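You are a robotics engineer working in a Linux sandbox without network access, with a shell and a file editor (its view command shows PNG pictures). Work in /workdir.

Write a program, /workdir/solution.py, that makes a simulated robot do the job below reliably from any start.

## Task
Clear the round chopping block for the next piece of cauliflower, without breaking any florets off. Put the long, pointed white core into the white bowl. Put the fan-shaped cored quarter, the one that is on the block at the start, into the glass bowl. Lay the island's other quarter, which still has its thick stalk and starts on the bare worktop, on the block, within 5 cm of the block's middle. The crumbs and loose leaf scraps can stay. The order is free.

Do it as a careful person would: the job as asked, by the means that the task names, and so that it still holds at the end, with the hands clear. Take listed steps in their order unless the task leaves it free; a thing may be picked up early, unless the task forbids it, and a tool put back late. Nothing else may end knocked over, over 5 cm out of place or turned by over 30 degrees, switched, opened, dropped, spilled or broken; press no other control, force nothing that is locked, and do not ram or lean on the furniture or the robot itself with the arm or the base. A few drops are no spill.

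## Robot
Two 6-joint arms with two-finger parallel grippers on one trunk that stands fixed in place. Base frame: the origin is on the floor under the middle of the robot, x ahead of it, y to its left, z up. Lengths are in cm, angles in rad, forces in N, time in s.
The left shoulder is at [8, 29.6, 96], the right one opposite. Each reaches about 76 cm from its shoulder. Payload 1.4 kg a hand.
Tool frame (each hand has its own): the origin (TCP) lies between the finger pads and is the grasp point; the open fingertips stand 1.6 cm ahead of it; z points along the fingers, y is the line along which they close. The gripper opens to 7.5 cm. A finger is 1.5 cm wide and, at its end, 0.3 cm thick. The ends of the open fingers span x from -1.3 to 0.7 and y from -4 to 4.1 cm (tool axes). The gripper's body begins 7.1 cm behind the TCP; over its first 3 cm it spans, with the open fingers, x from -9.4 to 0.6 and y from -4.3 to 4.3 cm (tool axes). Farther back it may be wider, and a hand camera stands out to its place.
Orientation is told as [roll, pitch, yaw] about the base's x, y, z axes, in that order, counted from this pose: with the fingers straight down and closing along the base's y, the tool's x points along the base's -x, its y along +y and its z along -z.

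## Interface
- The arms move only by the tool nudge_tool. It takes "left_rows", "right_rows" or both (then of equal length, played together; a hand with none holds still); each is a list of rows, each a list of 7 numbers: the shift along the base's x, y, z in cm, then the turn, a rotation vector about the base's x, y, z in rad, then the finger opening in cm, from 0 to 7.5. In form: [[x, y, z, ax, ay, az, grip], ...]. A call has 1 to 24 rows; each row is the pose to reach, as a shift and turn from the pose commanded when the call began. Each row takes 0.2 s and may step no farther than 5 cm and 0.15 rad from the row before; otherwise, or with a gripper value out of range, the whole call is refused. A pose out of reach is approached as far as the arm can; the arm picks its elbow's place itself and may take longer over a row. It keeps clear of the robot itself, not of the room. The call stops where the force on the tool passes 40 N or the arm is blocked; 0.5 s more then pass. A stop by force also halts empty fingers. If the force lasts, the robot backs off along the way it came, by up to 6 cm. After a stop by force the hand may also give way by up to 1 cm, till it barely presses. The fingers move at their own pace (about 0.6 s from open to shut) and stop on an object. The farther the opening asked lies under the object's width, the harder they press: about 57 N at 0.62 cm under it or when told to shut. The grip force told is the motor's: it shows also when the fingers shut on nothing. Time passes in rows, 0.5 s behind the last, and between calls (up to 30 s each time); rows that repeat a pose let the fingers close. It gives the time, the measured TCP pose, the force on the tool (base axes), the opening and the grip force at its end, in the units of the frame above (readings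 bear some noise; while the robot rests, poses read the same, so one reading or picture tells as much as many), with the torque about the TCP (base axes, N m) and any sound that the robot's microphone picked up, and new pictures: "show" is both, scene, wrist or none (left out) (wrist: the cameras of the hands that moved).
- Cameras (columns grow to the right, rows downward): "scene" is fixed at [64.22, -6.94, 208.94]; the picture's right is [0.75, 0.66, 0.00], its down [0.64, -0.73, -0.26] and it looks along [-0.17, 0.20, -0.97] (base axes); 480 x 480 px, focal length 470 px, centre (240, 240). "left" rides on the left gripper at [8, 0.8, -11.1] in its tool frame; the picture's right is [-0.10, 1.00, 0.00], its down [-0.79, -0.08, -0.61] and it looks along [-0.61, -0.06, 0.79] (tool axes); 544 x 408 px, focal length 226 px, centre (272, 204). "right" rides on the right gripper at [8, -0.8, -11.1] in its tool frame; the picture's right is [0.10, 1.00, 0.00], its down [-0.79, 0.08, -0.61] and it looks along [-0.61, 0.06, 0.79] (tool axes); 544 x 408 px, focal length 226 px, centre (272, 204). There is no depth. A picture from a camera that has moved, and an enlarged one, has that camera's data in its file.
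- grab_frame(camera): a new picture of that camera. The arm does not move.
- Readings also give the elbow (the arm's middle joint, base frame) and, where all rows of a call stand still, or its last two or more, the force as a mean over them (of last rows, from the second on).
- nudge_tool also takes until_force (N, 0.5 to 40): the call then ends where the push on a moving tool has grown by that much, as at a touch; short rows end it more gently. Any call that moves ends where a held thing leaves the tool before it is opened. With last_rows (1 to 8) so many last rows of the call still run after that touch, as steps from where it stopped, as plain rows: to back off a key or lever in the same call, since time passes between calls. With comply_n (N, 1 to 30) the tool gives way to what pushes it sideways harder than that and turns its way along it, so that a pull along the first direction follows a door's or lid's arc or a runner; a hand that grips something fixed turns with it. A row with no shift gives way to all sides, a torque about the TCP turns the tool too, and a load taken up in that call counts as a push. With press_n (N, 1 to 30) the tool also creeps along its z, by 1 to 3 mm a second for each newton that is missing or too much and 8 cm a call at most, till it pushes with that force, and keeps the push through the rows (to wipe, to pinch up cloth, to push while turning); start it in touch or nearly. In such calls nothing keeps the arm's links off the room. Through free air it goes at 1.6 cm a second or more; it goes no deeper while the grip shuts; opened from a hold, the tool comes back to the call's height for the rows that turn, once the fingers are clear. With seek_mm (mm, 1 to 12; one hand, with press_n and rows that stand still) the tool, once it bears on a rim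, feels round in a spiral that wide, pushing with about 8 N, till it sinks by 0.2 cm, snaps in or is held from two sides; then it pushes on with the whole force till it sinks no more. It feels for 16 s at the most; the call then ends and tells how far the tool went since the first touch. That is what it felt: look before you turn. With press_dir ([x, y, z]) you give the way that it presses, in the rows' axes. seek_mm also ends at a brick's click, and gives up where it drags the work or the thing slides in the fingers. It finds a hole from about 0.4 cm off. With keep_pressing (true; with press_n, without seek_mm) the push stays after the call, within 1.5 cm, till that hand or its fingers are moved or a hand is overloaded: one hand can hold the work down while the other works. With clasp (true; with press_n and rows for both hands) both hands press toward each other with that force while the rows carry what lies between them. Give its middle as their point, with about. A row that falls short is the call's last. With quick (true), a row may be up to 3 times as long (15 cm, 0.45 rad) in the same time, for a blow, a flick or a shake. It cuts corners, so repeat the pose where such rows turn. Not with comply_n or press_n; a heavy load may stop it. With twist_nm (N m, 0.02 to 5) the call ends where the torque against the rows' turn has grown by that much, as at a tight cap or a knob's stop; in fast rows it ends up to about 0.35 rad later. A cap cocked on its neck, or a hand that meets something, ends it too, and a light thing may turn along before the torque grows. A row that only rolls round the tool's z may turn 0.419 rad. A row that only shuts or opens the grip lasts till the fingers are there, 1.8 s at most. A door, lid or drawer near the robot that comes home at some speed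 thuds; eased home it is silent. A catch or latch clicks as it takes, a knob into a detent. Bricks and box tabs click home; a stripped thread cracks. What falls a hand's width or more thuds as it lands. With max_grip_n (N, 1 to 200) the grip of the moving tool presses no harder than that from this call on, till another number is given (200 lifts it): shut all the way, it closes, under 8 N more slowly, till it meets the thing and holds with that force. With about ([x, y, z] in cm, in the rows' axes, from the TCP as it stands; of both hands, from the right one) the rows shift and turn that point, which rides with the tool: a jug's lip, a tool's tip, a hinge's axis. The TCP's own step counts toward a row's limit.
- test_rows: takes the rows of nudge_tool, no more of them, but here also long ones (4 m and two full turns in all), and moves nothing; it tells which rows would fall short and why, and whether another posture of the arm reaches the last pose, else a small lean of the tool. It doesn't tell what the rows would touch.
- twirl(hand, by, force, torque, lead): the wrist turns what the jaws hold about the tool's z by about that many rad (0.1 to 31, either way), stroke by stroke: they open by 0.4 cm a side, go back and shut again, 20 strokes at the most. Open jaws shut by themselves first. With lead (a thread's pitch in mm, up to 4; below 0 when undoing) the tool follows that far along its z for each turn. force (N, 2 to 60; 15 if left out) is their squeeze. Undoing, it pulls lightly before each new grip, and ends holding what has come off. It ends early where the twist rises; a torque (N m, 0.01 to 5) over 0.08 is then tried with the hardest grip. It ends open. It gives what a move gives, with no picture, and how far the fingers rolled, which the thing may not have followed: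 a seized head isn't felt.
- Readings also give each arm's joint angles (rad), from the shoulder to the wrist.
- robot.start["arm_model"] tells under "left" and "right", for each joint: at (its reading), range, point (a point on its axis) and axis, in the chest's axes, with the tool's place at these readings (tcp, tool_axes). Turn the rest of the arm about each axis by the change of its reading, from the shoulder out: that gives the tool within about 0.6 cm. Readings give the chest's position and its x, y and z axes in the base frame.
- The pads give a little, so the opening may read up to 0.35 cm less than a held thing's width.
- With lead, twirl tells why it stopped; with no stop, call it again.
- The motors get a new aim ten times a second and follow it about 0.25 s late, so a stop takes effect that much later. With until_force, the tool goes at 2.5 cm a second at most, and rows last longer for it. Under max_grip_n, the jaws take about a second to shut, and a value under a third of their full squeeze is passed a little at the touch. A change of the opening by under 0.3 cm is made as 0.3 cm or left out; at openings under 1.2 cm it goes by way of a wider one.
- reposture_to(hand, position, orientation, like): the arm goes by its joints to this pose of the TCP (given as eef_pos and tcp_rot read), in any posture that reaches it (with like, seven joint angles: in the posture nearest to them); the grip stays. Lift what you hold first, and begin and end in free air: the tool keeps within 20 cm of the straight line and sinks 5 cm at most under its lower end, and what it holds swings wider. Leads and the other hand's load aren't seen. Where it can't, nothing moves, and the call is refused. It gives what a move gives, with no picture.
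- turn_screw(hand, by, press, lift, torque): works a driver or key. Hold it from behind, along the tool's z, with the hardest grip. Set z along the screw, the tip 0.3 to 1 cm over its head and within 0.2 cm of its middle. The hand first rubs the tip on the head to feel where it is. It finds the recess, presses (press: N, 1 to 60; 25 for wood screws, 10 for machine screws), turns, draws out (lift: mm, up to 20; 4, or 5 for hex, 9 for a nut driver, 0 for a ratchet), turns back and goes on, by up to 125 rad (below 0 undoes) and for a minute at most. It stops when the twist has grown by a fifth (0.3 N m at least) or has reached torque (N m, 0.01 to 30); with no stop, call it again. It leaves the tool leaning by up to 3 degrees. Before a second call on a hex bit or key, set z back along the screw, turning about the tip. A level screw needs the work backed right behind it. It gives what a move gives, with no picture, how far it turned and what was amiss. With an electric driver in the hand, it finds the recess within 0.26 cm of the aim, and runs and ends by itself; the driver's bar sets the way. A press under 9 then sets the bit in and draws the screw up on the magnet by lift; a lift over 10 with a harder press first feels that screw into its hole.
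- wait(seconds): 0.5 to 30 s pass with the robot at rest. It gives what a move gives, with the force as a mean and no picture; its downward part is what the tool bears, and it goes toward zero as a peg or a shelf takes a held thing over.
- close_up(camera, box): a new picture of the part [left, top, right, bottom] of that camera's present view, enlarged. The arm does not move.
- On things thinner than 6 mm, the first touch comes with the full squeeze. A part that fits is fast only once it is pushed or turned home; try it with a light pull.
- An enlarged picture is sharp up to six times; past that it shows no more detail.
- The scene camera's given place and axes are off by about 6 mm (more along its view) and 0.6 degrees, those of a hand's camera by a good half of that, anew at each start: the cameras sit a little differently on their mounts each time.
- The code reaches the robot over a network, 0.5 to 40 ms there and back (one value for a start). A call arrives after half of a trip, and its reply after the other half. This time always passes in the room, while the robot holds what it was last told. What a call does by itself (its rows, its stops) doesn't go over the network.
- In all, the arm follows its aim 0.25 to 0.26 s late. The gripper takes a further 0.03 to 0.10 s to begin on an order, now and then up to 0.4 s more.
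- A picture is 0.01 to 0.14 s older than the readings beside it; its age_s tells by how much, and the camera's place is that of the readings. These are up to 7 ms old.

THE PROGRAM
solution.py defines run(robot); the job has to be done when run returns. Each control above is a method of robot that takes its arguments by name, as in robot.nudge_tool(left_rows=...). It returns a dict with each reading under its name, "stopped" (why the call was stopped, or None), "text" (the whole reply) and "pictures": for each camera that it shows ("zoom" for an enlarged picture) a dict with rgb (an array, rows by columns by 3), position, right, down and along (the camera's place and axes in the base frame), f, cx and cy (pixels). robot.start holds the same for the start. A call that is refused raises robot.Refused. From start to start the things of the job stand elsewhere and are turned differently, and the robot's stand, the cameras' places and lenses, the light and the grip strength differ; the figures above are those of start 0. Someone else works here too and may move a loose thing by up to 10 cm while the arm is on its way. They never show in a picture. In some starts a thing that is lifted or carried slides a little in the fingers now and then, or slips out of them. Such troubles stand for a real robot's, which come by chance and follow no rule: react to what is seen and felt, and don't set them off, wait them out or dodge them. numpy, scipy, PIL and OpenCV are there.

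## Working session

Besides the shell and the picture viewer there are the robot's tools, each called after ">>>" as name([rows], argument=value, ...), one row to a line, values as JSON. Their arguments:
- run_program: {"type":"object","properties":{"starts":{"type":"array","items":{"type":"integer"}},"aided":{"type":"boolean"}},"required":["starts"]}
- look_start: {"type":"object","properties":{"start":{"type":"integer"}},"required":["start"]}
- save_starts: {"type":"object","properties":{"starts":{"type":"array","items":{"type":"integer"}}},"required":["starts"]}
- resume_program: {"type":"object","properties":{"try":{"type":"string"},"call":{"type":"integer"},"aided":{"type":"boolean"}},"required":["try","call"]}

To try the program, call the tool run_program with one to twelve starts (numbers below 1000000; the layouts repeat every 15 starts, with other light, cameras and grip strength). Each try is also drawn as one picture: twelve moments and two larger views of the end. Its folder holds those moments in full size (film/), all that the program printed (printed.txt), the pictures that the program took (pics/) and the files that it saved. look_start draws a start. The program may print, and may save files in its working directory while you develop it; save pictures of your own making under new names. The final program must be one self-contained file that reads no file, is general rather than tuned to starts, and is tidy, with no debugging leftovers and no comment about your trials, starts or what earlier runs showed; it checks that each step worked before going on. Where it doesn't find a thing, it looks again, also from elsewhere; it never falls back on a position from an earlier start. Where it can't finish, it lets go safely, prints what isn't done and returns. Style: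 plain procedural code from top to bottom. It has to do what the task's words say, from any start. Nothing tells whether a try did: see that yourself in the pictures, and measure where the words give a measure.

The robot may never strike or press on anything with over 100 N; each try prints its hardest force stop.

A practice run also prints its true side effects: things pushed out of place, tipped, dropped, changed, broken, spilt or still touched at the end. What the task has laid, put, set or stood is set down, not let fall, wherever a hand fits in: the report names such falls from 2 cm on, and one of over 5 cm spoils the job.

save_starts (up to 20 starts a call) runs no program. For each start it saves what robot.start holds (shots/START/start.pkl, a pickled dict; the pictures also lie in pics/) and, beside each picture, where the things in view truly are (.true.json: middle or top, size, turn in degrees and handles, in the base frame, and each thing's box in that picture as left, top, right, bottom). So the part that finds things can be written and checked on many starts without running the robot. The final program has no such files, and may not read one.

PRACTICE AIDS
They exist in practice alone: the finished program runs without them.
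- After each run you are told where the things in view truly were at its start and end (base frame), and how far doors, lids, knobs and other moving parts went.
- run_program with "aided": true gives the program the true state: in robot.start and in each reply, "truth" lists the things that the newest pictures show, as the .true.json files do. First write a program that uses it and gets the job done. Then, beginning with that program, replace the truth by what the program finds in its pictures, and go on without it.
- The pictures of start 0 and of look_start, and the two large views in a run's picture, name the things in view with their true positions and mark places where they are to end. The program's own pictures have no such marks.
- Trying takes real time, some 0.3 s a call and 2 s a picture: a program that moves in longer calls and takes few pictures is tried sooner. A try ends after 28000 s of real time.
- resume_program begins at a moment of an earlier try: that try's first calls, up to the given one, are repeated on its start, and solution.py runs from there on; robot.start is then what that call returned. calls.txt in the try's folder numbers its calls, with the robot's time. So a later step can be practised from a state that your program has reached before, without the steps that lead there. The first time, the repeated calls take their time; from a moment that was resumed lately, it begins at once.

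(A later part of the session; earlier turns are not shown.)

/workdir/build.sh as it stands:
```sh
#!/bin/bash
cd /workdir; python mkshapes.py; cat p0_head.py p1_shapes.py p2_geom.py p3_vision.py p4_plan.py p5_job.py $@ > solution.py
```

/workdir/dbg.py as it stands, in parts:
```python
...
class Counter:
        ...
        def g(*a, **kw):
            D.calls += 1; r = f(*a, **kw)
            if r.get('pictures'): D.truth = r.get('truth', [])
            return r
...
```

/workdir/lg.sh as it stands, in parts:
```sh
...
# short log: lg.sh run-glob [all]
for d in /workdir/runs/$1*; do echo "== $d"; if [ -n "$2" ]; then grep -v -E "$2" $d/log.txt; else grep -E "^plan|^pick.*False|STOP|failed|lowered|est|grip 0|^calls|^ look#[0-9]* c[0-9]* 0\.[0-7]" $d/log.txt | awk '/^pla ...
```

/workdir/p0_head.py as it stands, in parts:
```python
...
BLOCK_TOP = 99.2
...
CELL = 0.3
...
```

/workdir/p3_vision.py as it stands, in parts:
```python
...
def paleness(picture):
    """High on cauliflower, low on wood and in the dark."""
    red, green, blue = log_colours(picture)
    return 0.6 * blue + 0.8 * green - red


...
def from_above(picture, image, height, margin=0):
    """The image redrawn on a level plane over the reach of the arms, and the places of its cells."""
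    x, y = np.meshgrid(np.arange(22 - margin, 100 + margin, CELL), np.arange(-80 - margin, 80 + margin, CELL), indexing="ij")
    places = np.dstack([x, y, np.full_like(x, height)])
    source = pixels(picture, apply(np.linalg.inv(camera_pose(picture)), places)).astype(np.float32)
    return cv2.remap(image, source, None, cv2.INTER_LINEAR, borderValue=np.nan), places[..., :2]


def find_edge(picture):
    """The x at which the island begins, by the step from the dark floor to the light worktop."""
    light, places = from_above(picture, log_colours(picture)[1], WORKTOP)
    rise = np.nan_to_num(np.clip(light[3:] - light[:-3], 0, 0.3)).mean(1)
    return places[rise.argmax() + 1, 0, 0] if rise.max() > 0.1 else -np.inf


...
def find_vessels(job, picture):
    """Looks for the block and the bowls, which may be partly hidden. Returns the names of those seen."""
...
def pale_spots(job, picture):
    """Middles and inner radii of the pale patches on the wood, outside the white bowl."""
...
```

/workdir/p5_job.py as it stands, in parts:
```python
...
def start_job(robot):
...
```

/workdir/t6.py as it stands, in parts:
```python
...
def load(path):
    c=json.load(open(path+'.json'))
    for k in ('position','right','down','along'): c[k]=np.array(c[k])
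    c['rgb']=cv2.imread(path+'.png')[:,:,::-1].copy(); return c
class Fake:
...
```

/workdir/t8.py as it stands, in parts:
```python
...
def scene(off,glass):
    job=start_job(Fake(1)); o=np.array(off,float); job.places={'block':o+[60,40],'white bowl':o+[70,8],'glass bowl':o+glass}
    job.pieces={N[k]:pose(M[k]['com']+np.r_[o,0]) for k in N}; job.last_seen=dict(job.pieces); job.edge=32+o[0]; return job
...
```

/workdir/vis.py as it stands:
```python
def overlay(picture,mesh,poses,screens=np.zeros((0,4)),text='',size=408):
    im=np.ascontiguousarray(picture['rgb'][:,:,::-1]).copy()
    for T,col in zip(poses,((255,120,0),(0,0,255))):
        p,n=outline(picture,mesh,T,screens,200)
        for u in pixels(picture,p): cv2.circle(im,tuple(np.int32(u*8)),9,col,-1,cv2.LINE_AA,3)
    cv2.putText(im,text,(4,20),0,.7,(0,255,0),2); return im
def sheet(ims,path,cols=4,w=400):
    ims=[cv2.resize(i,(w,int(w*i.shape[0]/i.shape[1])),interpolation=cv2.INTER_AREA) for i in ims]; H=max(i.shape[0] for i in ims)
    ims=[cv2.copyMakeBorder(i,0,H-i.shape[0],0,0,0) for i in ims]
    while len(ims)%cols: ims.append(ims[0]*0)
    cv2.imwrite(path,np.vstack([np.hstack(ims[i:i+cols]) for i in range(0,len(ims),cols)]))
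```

```bash
cd /workdir && for s in 74 89; do sed -E 's/ +/ /g; s/ dq \[[^]]*\]//; s/step \[[^]]*\] //; s/\[ /[/g' runs/024_start$s/log.txt | awk '/^plan relay/{on=1} on' | grep -vE "^ look" | cut -c1-130 | head -34; cat runs/024_start$s/printed.txt; done; for s in 66 81; do grep -E "^plan (core |relay)|lowered|est" runs/024_start$s/log.txt | sed -n 3,9p | sed -E 's/ +/ /g' | cut -c1-130; done
```

```text
plan relay ('left', np.float64(1.9), array([37.7, 4.1]), np.float64(0.45425643693920076))
plan core left 0.5/1.3 g[-8 -7 8] z[0.29 -0.57 -0.77] y[0.94 -0. 0.35] rel z 93.7 tilt 8
 touched c73 lag 2.2 over plan [-0.02 0.01 0.32] F [2.8, 0.3, 8.9]
 grip 0 c74 w3.19 F26.1 dz 0.0
pick c76 True
 vessels c78 scene block [61. 10.6] 2.0 glass [45.4 -33.2] 2.7 white [70.9 -22.1] 1.8
 lowered c88 off [1.3 -1. -0.9] com [39. 3. 92.8] F [-1.4, 1.8, -0.4]
 est [36.9 4. 93.8] T[37.3, 3.8, 94.3] y122 t2
placed c89 [39. 3. 92.8]
 grip 6.0 c90 w5.89 F0.0 dz 0.1
 vessels c96 scene block [61.3 10.6] 2.0 glass [45.4 -33.2] 2.7 white [70.9 -22.1] 1.8
 match#19 core 1 0.61 [42.5 -7.5 92.9] tilt 0 T[37.2, 3.8, 94.2] y122 t3
 match#20 core 1 0.34 [56.7 4.6 100.7] tilt 0 T[37.2, 3.8, 94.2] y122 t3
 match#21 core 1 0.67 [42.2 -7.1 92.9] tilt 0 T[37.2, 3.8, 94.2] y122 t3
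 match#22 core 17 0.70 [40.4 -4.1 95.6] tilt 99 T[37.2, 3.8, 94.2] y122 t3
 match#23 core 17 0.41 [50.1 2.9 103.5] tilt 93 T[37.2, 3.8, 94.2] y122 t3
 match#24 core 17 0.66 [40. -5.5 95.7] tilt 92 T[37.2, 3.8, 94.2] y122 t3
 match#25 stalk quarter 1 0.95 [40.7 -10.6 94.8] tilt 1 T[40.0, -11.1, 98.4] y-90 t0
 match#26 core 1 0.32 [56.5 4.8 100.7] tilt 0 T[37.2, 3.8, 94.2] y122 t3
 match#27 core 1 0.27 [101.4 2.5 92.9] tilt 0 T[37.2, 3.8, 94.2] y122 t3
 match#28 core 1 0.48 [101.8 20.5 92.9] tilt 0 T[37.2, 3.8, 94.2] y122 t3
 match#29 core 17 0.56 [49.5 1.6 103.5] tilt 95 T[37.2, 3.8, 94.2] y122 t3
 match#30 core 17 0.52 [100.5 2. 93.6] tilt 39 T[37.2, 3.8, 94.2] y122 t3
 match#31 core 17 0.57 [100.5 21.5 93.6] tilt 38 T[37.2, 3.8, 94.2] y122 t3
survey c107 ['cored quarter', 'stalk quarter', 'core'] {'core', 'cored quarter'}
plan stalk quarter right 1.5/1.2 g[1 -24 19] z[0.92 0.07 -0.38] y[0.27 0.59 0.76] rel z 102.6 tilt 2
plan stalk quarter right -0.0/1.2 g[1 -24 19] z[0.91 0.05 -0.4 ] y[0.29 0.61 0.74] rel z 102.6 tilt 2
 grip 0 c123 w6.76 F23.3 dz 0.0
pick c125 True
 vessels c130 scene block [61.3 10.9] 1.8 glass [45.4 -33.2] 2.7 white [70.9 -22.1] 1.8
 lowered c137 off [0.4 0.5 0.6] com [61.5 11.2 103.3] F [-1.9, -3.2, -3.5]
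 est [60.2 10.2 106.8] T[60.4, 10.2, 106.3] y-88 t6
placed c138 [61.5 11.2 103.3]
 grip 7.5 c139 w7.51 F0.0 dz 0.3
plan relay ('left', np.float64(1.9), array([37.1, 5.2]), np.float64(0.44811758668999196))
plan core left 0.4/1.3 g[-8 -7 8] z[0.29 -0.56 -0.77] y[0.94 -0. 0.35] rel z 93.7 tilt 8
 touched c75 lag 2.2 over plan [0.09 0.1 -0.01] F [4.4, -0.7, 8.5]
 grip 0 c76 w3.29 F22.2 dz 0.0
pick c79 True
 vessels c82 scene block [60.4 10.9] 2.2 glass [45.4 -32.3] 2.7 white [70. -21.5] 2.0
 lowered c92 off [1.4 -1. -1.1] com [38.5 4.1 92.5] F [-1.1, 0.5, -0.6]
 est [37.1 4.8 93.5] T[37.3, 4.7, 94.3] y122 t2
placed c93 [38.5 4.1 92.5]
 grip 6.0 c94 w5.93 F0.1 dz -0.0
 vessels c100 scene block [60.7 10.9] 2.2 glass [45.4 -32.3] 2.7 white [70. -21.5] 2.0
 match#21 core 1 0.31 [56.6 5.1 100.7] tilt 0 T[37.2, 4.7, 94.2] y121 t3
 match#22 core 1 0.53 [77.2 -15.4 92.9] tilt 0 T[37.2, 4.7, 94.2] y121 t3
 match#23 core 1 0.56 [92.4 6. 92.9] tilt 0 T[37.2, 4.7, 94.2] y121 t3
 match#24 core 17 0.22 [52.3 6.9 103.5] tilt 81 T[37.2, 4.7, 94.2] y121 t3
 match#25 core 17 0.53 [76.5 -15.1 94.3] tilt 142 T[37.2, 4.7, 94.2] y121 t3
 match#26 core 17 0.55 [91.1 -1.3 93.7] tilt 157 T[37.2, 4.7, 94.2] y121 t3
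 match#27 stalk quarter 1 0.99 [40.3 -10.1 94.8] tilt 1 T[40.0, -11.1, 98.4] y-90 t0
 match#28 core 1 0.29 [56.3 5.2 100.7] tilt 0 T[37.2, 4.7, 94.2] y121 t3
 match#29 core 1 0.52 [77.3 -15.4 92.9] tilt 0 T[37.2, 4.7, 94.2] y121 t3
 match#30 core 1 0.54 [92.4 5.9 92.9] tilt 0 T[37.2, 4.7, 94.2] y121 t3
 match#31 core 17 0.48 [49.5 2.3 103.5] tilt 97 T[37.2, 4.7, 94.2] y121 t3
 match#32 core 17 0.54 [75.1 -13.9 93.5] tilt 24 T[37.2, 4.7, 94.2] y121 t3
 match#33 core 17 0.48 [92.1 1.9 92.9] tilt 107 T[37.2, 4.7, 94.2] y121 t3
survey c111 ['cored quarter', 'stalk quarter', 'core'] {'core', 'cored quarter'}
plan stalk quarter right 1.5/1.2 g[1 -24 19] z[0.92 0.06 -0.4 ] y[0.28 0.59 0.75] rel z 102.6 tilt 2
plan stalk quarter right -0.0/1.2 g[1 -24 19] z[0.91 0.06 -0.4 ] y[0.29 0.6 0.75] rel z 102.6 tilt 2
 grip 0 c125 w7.06 F29.9 dz 0.0
pick c128 True
 vessels c133 scene block [60.7 10.9] 2.1 glass [45.4 -32.3] 2.7 white [70. -21.5] 2.0
 lowered c140 off [0.5 0.4 1.1] com [61.2 11.3 103.9] F [-2.1, -1.7, -1.4]
 est [60.4 10. 107.5] T[60.6, 9.8, 106.4] y-75 t8
placed c141 [61.2 11.3 103.9]
 grip 7.5 c142 w7.49 F0.0 dz -0.0
plan core left 7.5/5.7 g[-10 -14 9] z[ 0.47 0.1 -0.88] y[ 0.88 -0.09 0.46] rel z 100.2 tilt 88
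plan relay None
plan core left 5.3/4.3 g[-12 -20 10] z[ 0.56 0.15 -0.82] y[ 0.83 -0. 0.56] rel z 99.7 tilt 88
 lowered c95 off [ 0.3 -0.2 0.2] com [ 71.3 -6.4 100. ] F [1.8, -1.9, 0.3]
 est [70.3 -4.7 98.3] T[74.4, -7.2, 95.7] y137 t1
 lowered c138 off [ 0.4 -0.1 -0.1] com [ 66.1 24.3 102.7] F [-1.0, -0.6, 1.7]
 est [ 65.5 24.6 106.2] T[64.9, 25.4, 106.3] y-88 t3
plan core left 6.3/5.4 g[-10 -12 9] z[ 0.46 -0.15 -0.88] y[ 0.89 -0.01 0.46] rel z 100.5 tilt 76
plan relay None
plan core left 4.7/5.3 g[-10 -12 9] z[ 0.46 -0.15 -0.88] y[ 0.89 -0. 0.46] rel z 100.4 tilt 75
 lowered c96 off [ 0.3 -0.1 -1.7] com [70.6 -5.7 98.8] F [-3.7, 2.7, -1.6]
 est [70.5 -4.4 97.5] T[70.6, -3.7, 98.7] y128 t77
 lowered c151 off [ 0.5 -0.2 -0.2] com [ 64.3 24.5 102.4] F [3.0, -2.0, 2.2]
 est [ 65.4 24.5 106. ] T[64.9, 25.6, 106.3] y-70 t2
```

```bash
cd /workdir && sed -E 's/ +/ /g; s/ dq \[[^]]*\]//; s/step \[[^]]*\] //; s/\[ /[/g' runs/024_start66/log.txt | awk '/touched/{on=1} on{print} /grip 6/{exit}' | cut -c1-200; cat > t33.py <<'E'
from t6 import *
import sys
ims=[]
for d in sys.argv[1:]:
    fs=sorted(glob.glob(f'runs/{d}/pics/*scene.png')); p=load(fs[5][:-4]); print(fs[5])
    job=start_job(Fake(1)); find_vessels(job,p); job.edge=find_edge(p)
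    im=np.dstack([from_above(p,p['rgb'][...,k].astype(np.float32),BLOCK_TOP)[0] for k in (2,1,0)]); im=np.uint8(np.nan_to_num(im))
    pale=from_above(p,cv2.GaussianBlur(paleness(p),(0,0),.7),BLOCK_TOP)[0]; g=cv2.cvtColor(np.uint8(np.nan_to_num(np.clip((pale-np.nanmedian(pale))*300+128,0,255))),cv2.COLOR_GRAY2BGR)
    for s,r in pale_spots(job,p): cv2.circle(im,(int((s[1]+80)/CELL),int((s[0]-22)/CELL)),int(r/CELL),(0,0,255),1)
    ims+= [im[::-1,::-1][40:,130:430],g[::-1,::-1][40:,130:430]]
sheet(ims,'tmp/a.png',4,400)
E
python t33.py 024_start74 024_start89
```

```text
 touched c81 lag 2.2 over plan [0.35 0.08 0.81] F [3.8, -2.1, 8.2]
 grip 0 c82 w3.19 F26.2 dz 0.0
pick c84 True
 vessels c90 scene block [65.2 24.4] 1.8 glass [51.4 -15.2] 2.8 white [74.8 -8. ] 1.9
 STOP c95 stopped in row 3 (left hand): the held thing left the tool; the commanded pose is now the measured one [1.8, -1.9, 0.3]
 lowered c95 off [0.3 -0.2 0.2] com [71.3 -6.4 100. ] F [1.8, -1.9, 0.3]
 est [70.3 -4.7 98.3] T[74.4, -7.2, 95.7] y137 t1
placed c96 [71.3 -6.4 100. ]
 grip 6.0 c97 w5.95 F0.0 dz -0.1
runs/024_start74/pics/112_scene.pngTraceback (most recent call last):
  File "/workdir/t33.py", line 6, in <module>
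    job=start_job(Fake(1)); find_vessels(job,p); job.edge=find_edge(p)
                            ~~~~~~~~~~~~^^^^^^^
  File "/workdir/solution.py", line 1255, in new
    r = old(*a, **k); after(r, *a, **k); return r
                      ~~~~~^^^^^^^^^^^^
  File "/workdir/solution.py", line 1297, in a_ves
    def a_ves(r, job, p): say(f' vessels c{D.calls}', p['camera'], *D.circ); D.circ.clear()
                                                      ~^^^^^^^^^^
KeyError: 'camera'
```

View /workdir/tmp/a.png

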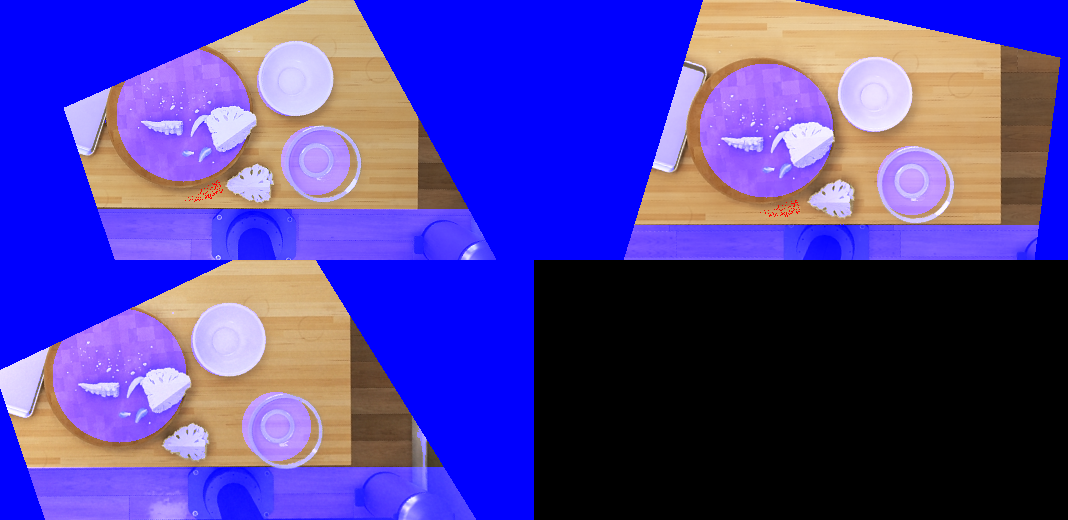

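```bash
cd /workdir && rm -f tmp/a.png log.txt; ./build.sh; python t33.py 024_start74 024_start89
```

```text
runs/024_start74/pics/112_scene.png
runs/024_start89/pics/117_scene.png
```

View /workdir/tmp/a.png

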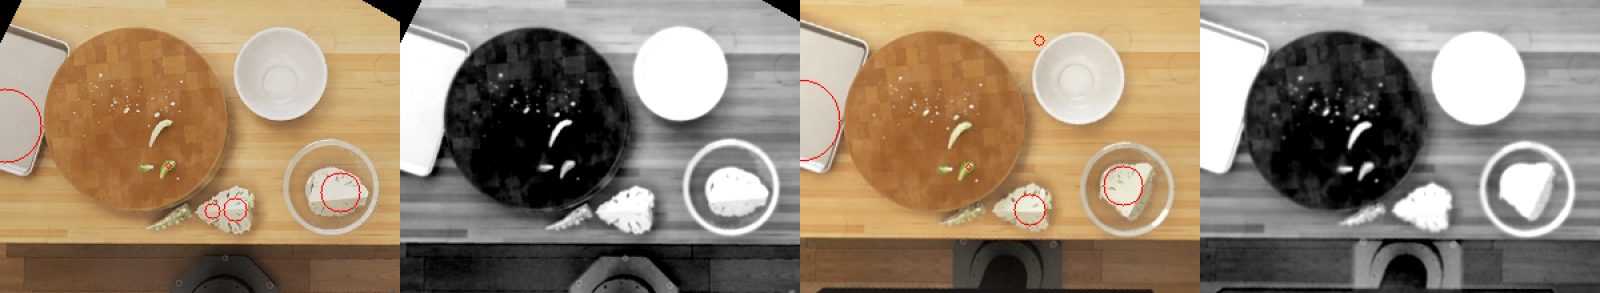

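```bash
cd /workdir && cat build.sh && wc -l p*.py
```

```text
#!/bin/bash
cd /workdir; python mkshapes.py; cat p0_head.py p1_shapes.py p2_geom.py p3_vision.py p4_plan.py p5_job.py $@ > solution.py
   45 p0_head.py
   91 p1_shapes.py
  153 p2_geom.py
  393 p3_vision.py
  245 p4_plan.py
  315 p5_job.py
   33 planes.py
 1275 total
```

```bash
cd /workdir && cat p0_head.py && cat p2_geom.py
```

```text
"""Clears the chopping block: the cored quarter goes into the glass bowl, the core into the white
bowl, and the quarter with the stalk onto the middle of the block.

The world frame is the base frame as the scene camera sees it. Lengths are in cm, angles in rad,
and poses are 4 x 4 matrices. Each piece is found by fitting the outline of its shape to a picture;
the same fits tell a Kalman filter how far the hands truly lie from their readings.
"""
from itertools import product
from types import SimpleNamespace

import cv2
import numpy as np
from scipy import ndimage
from scipy.spatial import ConvexHull, cKDTree
from scipy.spatial.transform import Rotation

WORKTOP = 91.4
BLOCK_TOP = 99.2
BLOCK_RADIUS = 20.1
# The inside of either bowl, from its middle to the edge of its lip: radius and height.
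BOWL_RADII = np.array([0.0, 4.0, 5.4, 6.6, 7.6, 8.3, 8.9, 9.4, 10.4])
BOWL_HEIGHTS = WORKTOP + np.array([0.9, 0.9, 1.5, 2.8, 4.6, 6.6, 8.6, 9.3, 9.3])
BOWLS = ("glass bowl", "white bowl")
VESSELS = ("block",) + BOWLS
GOALS = {"cored quarter": "glass bowl", "core": "white bowl", "stalk quarter": "block"}

SIDES = {"left": 1, "right": -1}
CELL = 0.3
OPEN = 7.5
OPENINGS = {"cored quarter": OPEN, "core": 6.0, "stalk quarter": OPEN}
GRIP_FORCE = 28
# How far each piece's weight pulls the soft arm down.
SAGS = {"cored quarter": 1.8, "core": 1.2, "stalk quarter": 2.0}
# Joints, alike for both arms: yaw, shoulder, elbow, wrist pitch, wrist swing, roll.
LOWEST = np.array([-1.7, -1.5, 0.48, -1.53, -1.45, -2.05])
HIGHEST = np.array([1.7, 2.05, 3.05, 1.53, 1.45, 2.05])

# What the filter estimates: joint offsets, shifts of the hand cameras on their mounts, the shift
# from the base frame to the world frame, and a correction to the pose of the piece in work.
JOINTS = {"left": slice(0, 6), "right": slice(6, 12)}
MOUNT = {"left": slice(12, 15), "right": slice(15, 18)}
SHIFT = slice(18, 21)
PIECE = slice(21, 27)
JOINT_SPREAD = np.radians([1.5, 1.5, 1.5, 3.0, 3.0, 3.5])


# ---------------------------------------------------------------- geometry

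def unit(vectors):
    return vectors / (np.linalg.norm(vectors, axis=-1, keepdims=True) + 1e-12)


def pose(position=(0, 0, 0), turn=(0, 0, 0)):
    """Poses from positions and rotation vectors."""
    position, turn = np.broadcast_arrays(np.array(position, float), np.array(turn, float))
    poses = np.tile(np.eye(4), position.shape[:-1] + (1, 1))
    poses[..., :3, :3] = Rotation.from_rotvec(turn.reshape(-1, 3).copy()).as_matrix().reshape(turn.shape + (3,))
    poses[..., :3, 3] = position
    return poses


def apply(poses, points):
    return points @ np.swapaxes(poses[..., :3, :3], -1, -2) + poses[..., None, :3, 3]


def nudged(poses, step):
    """The poses shifted by step[:3] and turned on the spot by step[3:]."""
    step = np.array(step, float)
    moved = pose(turn=step[..., 3:]) @ poses
    moved[..., :3, 3] = poses[..., :3, 3] + step[..., :3]
    return moved


def backed(tools, distance):
    """The tool poses drawn back along the fingers."""
    return tools @ pose((0, 0, -distance))


def withdrawn(name, tools, distance):
    """The tool poses drawn away from a piece: along the fingers, and from the core upward as well."""
    way = unit([0, 0, float(name == "core")] - tools[..., :3, 2])
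    return pose(distance * way) @ tools


def step_between(start, end):
    shift = end[..., :3, 3] - start[..., :3, 3]
    turn = end[..., :3, :3] @ np.swapaxes(start[..., :3, :3], -1, -2)
    return np.concatenate([shift, Rotation.from_matrix(turn.reshape(-1, 3, 3)).as_rotvec().reshape(shift.shape)], -1)


def directions(count):
    """Unit vectors spread evenly over the sphere."""
    z = 1 - (2 * np.arange(count) + 1) / count
    angle = 2.39996 * np.arange(count)
    return np.c_[np.sqrt(1 - z * z) * np.cos(angle), np.sqrt(1 - z * z) * np.sin(angle), z]


def piece_mesh(name):
    """Corners and outward triangles of a piece, whose whole surface faces away from its centre."""
    corners = np.array(SURFACES[name].replace(",", " ").split(), float).reshape(-1, 3) / 10
    rays = unit(corners / ([1, 3, 1] if name == "core" else 1))
    faces = ConvexHull(rays).simplices
    return corners, np.where(np.linalg.det(rays[faces])[:, None] > 0, faces, faces[:, ::-1])


def finger_mesh():
    """The sides of the open fingers that a hand camera sees, in the tool frame."""
    edge = np.array([[0.87, 5.7, -4.73], [0.87, 4.35, -1.48], [0.76, 3.93, 1.38], [0.15, 3.9, 2.1],
                     [-0.85, 3.74, 1.17], [-4.38, 3.99, -2.3]])
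    fan = np.array([[5, k, k + 1] for k in range(4)])
    return np.vstack([edge, edge * [1, -1, 1]]), np.vstack([fan, fan[:, ::-1] + 6])


# ---------------------------------------------------------------- arms

TOOL_AXES = pose(turn=(0, np.pi / 2, 0))
WRIST_TO_TOOL = TOOL_AXES @ pose((4.4, 0, 16.64))
UPPER_ARM, FOREARM, FOREARM_BEND, WRIST_LINK = 26.4, 25.224, 0.2402, 7.4


def forward(hand, joints):
    """The tool's pose, and the places of shoulder, elbow and wrist."""
    yaw, lift, bend, nod, swing, roll = np.moveaxis(joints, -1, 0)
    fore = lift + bend - np.pi / 2
    tilts = np.stack([0 * lift, lift - np.pi / 2, fore - FOREARM_BEND, fore + nod], -1)
    lengths = [2, UPPER_ARM, FOREARM, WRIST_LINK]
    out = np.cumsum(lengths * np.cos(tilts), -1)
    up = -np.cumsum(lengths * np.sin(tilts), -1)
    chain = np.stack([out * np.cos(yaw)[..., None], out * np.sin(yaw)[..., None], up], -1)
    chain += [6, 30 * SIDES[hand], 96]
    wrist = pose(chain[..., 3, :])
    for angle, axis in ((yaw, 2), (fore + nod, 1), (swing, 2), (roll, 0)):
        wrist = wrist @ pose(turn=angle[..., None] * np.eye(3)[axis])
    return wrist @ WRIST_TO_TOOL, chain[..., :3, :]


def inverse(hand, tool):
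    """The joints for a tool pose; out of reach, the elbow's angle lies beyond its limit."""
    wrist = tool @ np.linalg.inv(WRIST_TO_TOOL)
    x, y, z = np.moveaxis(wrist[..., :3, 3] - [6, 30 * SIDES[hand], 96], -1, 0)
    yaw = np.arctan2(y, x)
    axes = pose(turn=yaw[..., None] * [0, 0, -1]) @ wrist
    pitch, roll = np.arctan2(-axes[..., 2, 0], axes[..., 0, 0]), np.arctan2(-axes[..., 1, 2], axes[..., 1, 1])
    swing = np.arcsin(np.clip(axes[..., 1, 0], -1, 1))
    out, up = np.hypot(x, y) - 2 - WRIST_LINK * np.cos(pitch), z + WRIST_LINK * np.sin(pitch)
    cosine = (out ** 2 + up ** 2 - UPPER_ARM ** 2 - FOREARM ** 2) / (2 * UPPER_ARM * FOREARM)
    fold = np.arccos(np.clip(cosine, -1, 1))
    lift = np.arctan2(out, up) - np.arctan2(FOREARM * np.sin(fold), UPPER_ARM + FOREARM * np.cos(fold))
    bend = fold + FOREARM_BEND - np.maximum(cosine - 1, 0)
    return np.stack([yaw, lift, bend, pitch - lift - bend + np.pi / 2, swing, roll], -1)


def joint_room(joints):
    return np.minimum(joints - LOWEST, HIGHEST - joints).min(-1)


def read_pose(job, hand):
    turn = Rotation.from_euler("xyz", job.reading[hand + "_tcp_rot"]) * Rotation.from_rotvec([0, np.pi, 0])
    return pose(job.reading[hand + "_eef_pos"], turn.as_rotvec())


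def read_joints(job, hand):
    return inverse(hand, read_pose(job, hand))


def true_pose(job, hand, joints=None, state=None):
    """Where the tool is in the world when the joints read so."""
    joints = read_joints(job, hand) if joints is None else joints
    state = job.state if state is None else state
    return pose(state[SHIFT]) @ forward(hand, joints + state[JOINTS[hand]])[0]


def joints_for(job, hand, tool):
    """What the joints read when the tool has this pose in the world."""
    return inverse(hand, pose(-job.state[SHIFT]) @ tool) - job.state[JOINTS[hand]]


def gripper_balls(opening):
    """Balls (x, y, z, radius) that fill the gripper and its camera, in the tool frame."""
    balls = [(x, side * (opening / 2 + radius), z, radius)
             for z, radius, back, count in ((1.4, 0.15, -0.7, 2), (0.3, 0.22, -1.8, 3), (-1.2, 0.42, -3.3, 3),
                                            (-2.7, 0.72, -4.9, 4), (-4.1, 1.05, -6.7, 4), (-5.4, 1.35, -9.4, 5))
             for x in np.linspace(0.7 - radius, back + radius, count) for side in (-1, 1)]
    balls += [(x, y, -7.3, 1.3) for x in (-8.3, -5.7, -3.2, -0.7) for y in (-3.1, 0, 3.1)]
    balls += [(-4.4, 0, -10.5, 3.2), (-4.4, 0, -13.5, 3.2), (-4.4, 0, -17, 3.8), (-4.4, 0, -20, 3.8),
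              (1.5, 0, -12, 1.2), (4.5, 0, -12, 1.2), (8.4, 0, -12, 2.4)]
    return np.array(balls)


def arm_balls(job, hand, joints, opening=OPEN):
    """Centres in the world, and radii, of balls that fill the gripper and the forearm."""
    tool, chain = forward(hand, joints + job.state[JOINTS[hand]])
    gripper = gripper_balls(opening)
    share = np.linspace(0, 1, 7)[:, None]
    forearm = chain[..., 1:2, :] * (1 - share) + chain[..., 2:3, :] * share
    centres = np.concatenate([apply(tool, gripper[:, :3]), forearm], -2) + job.state[SHIFT]
    return centres, np.r_[gripper[:, 3], np.full(len(share), 4.8)]
```

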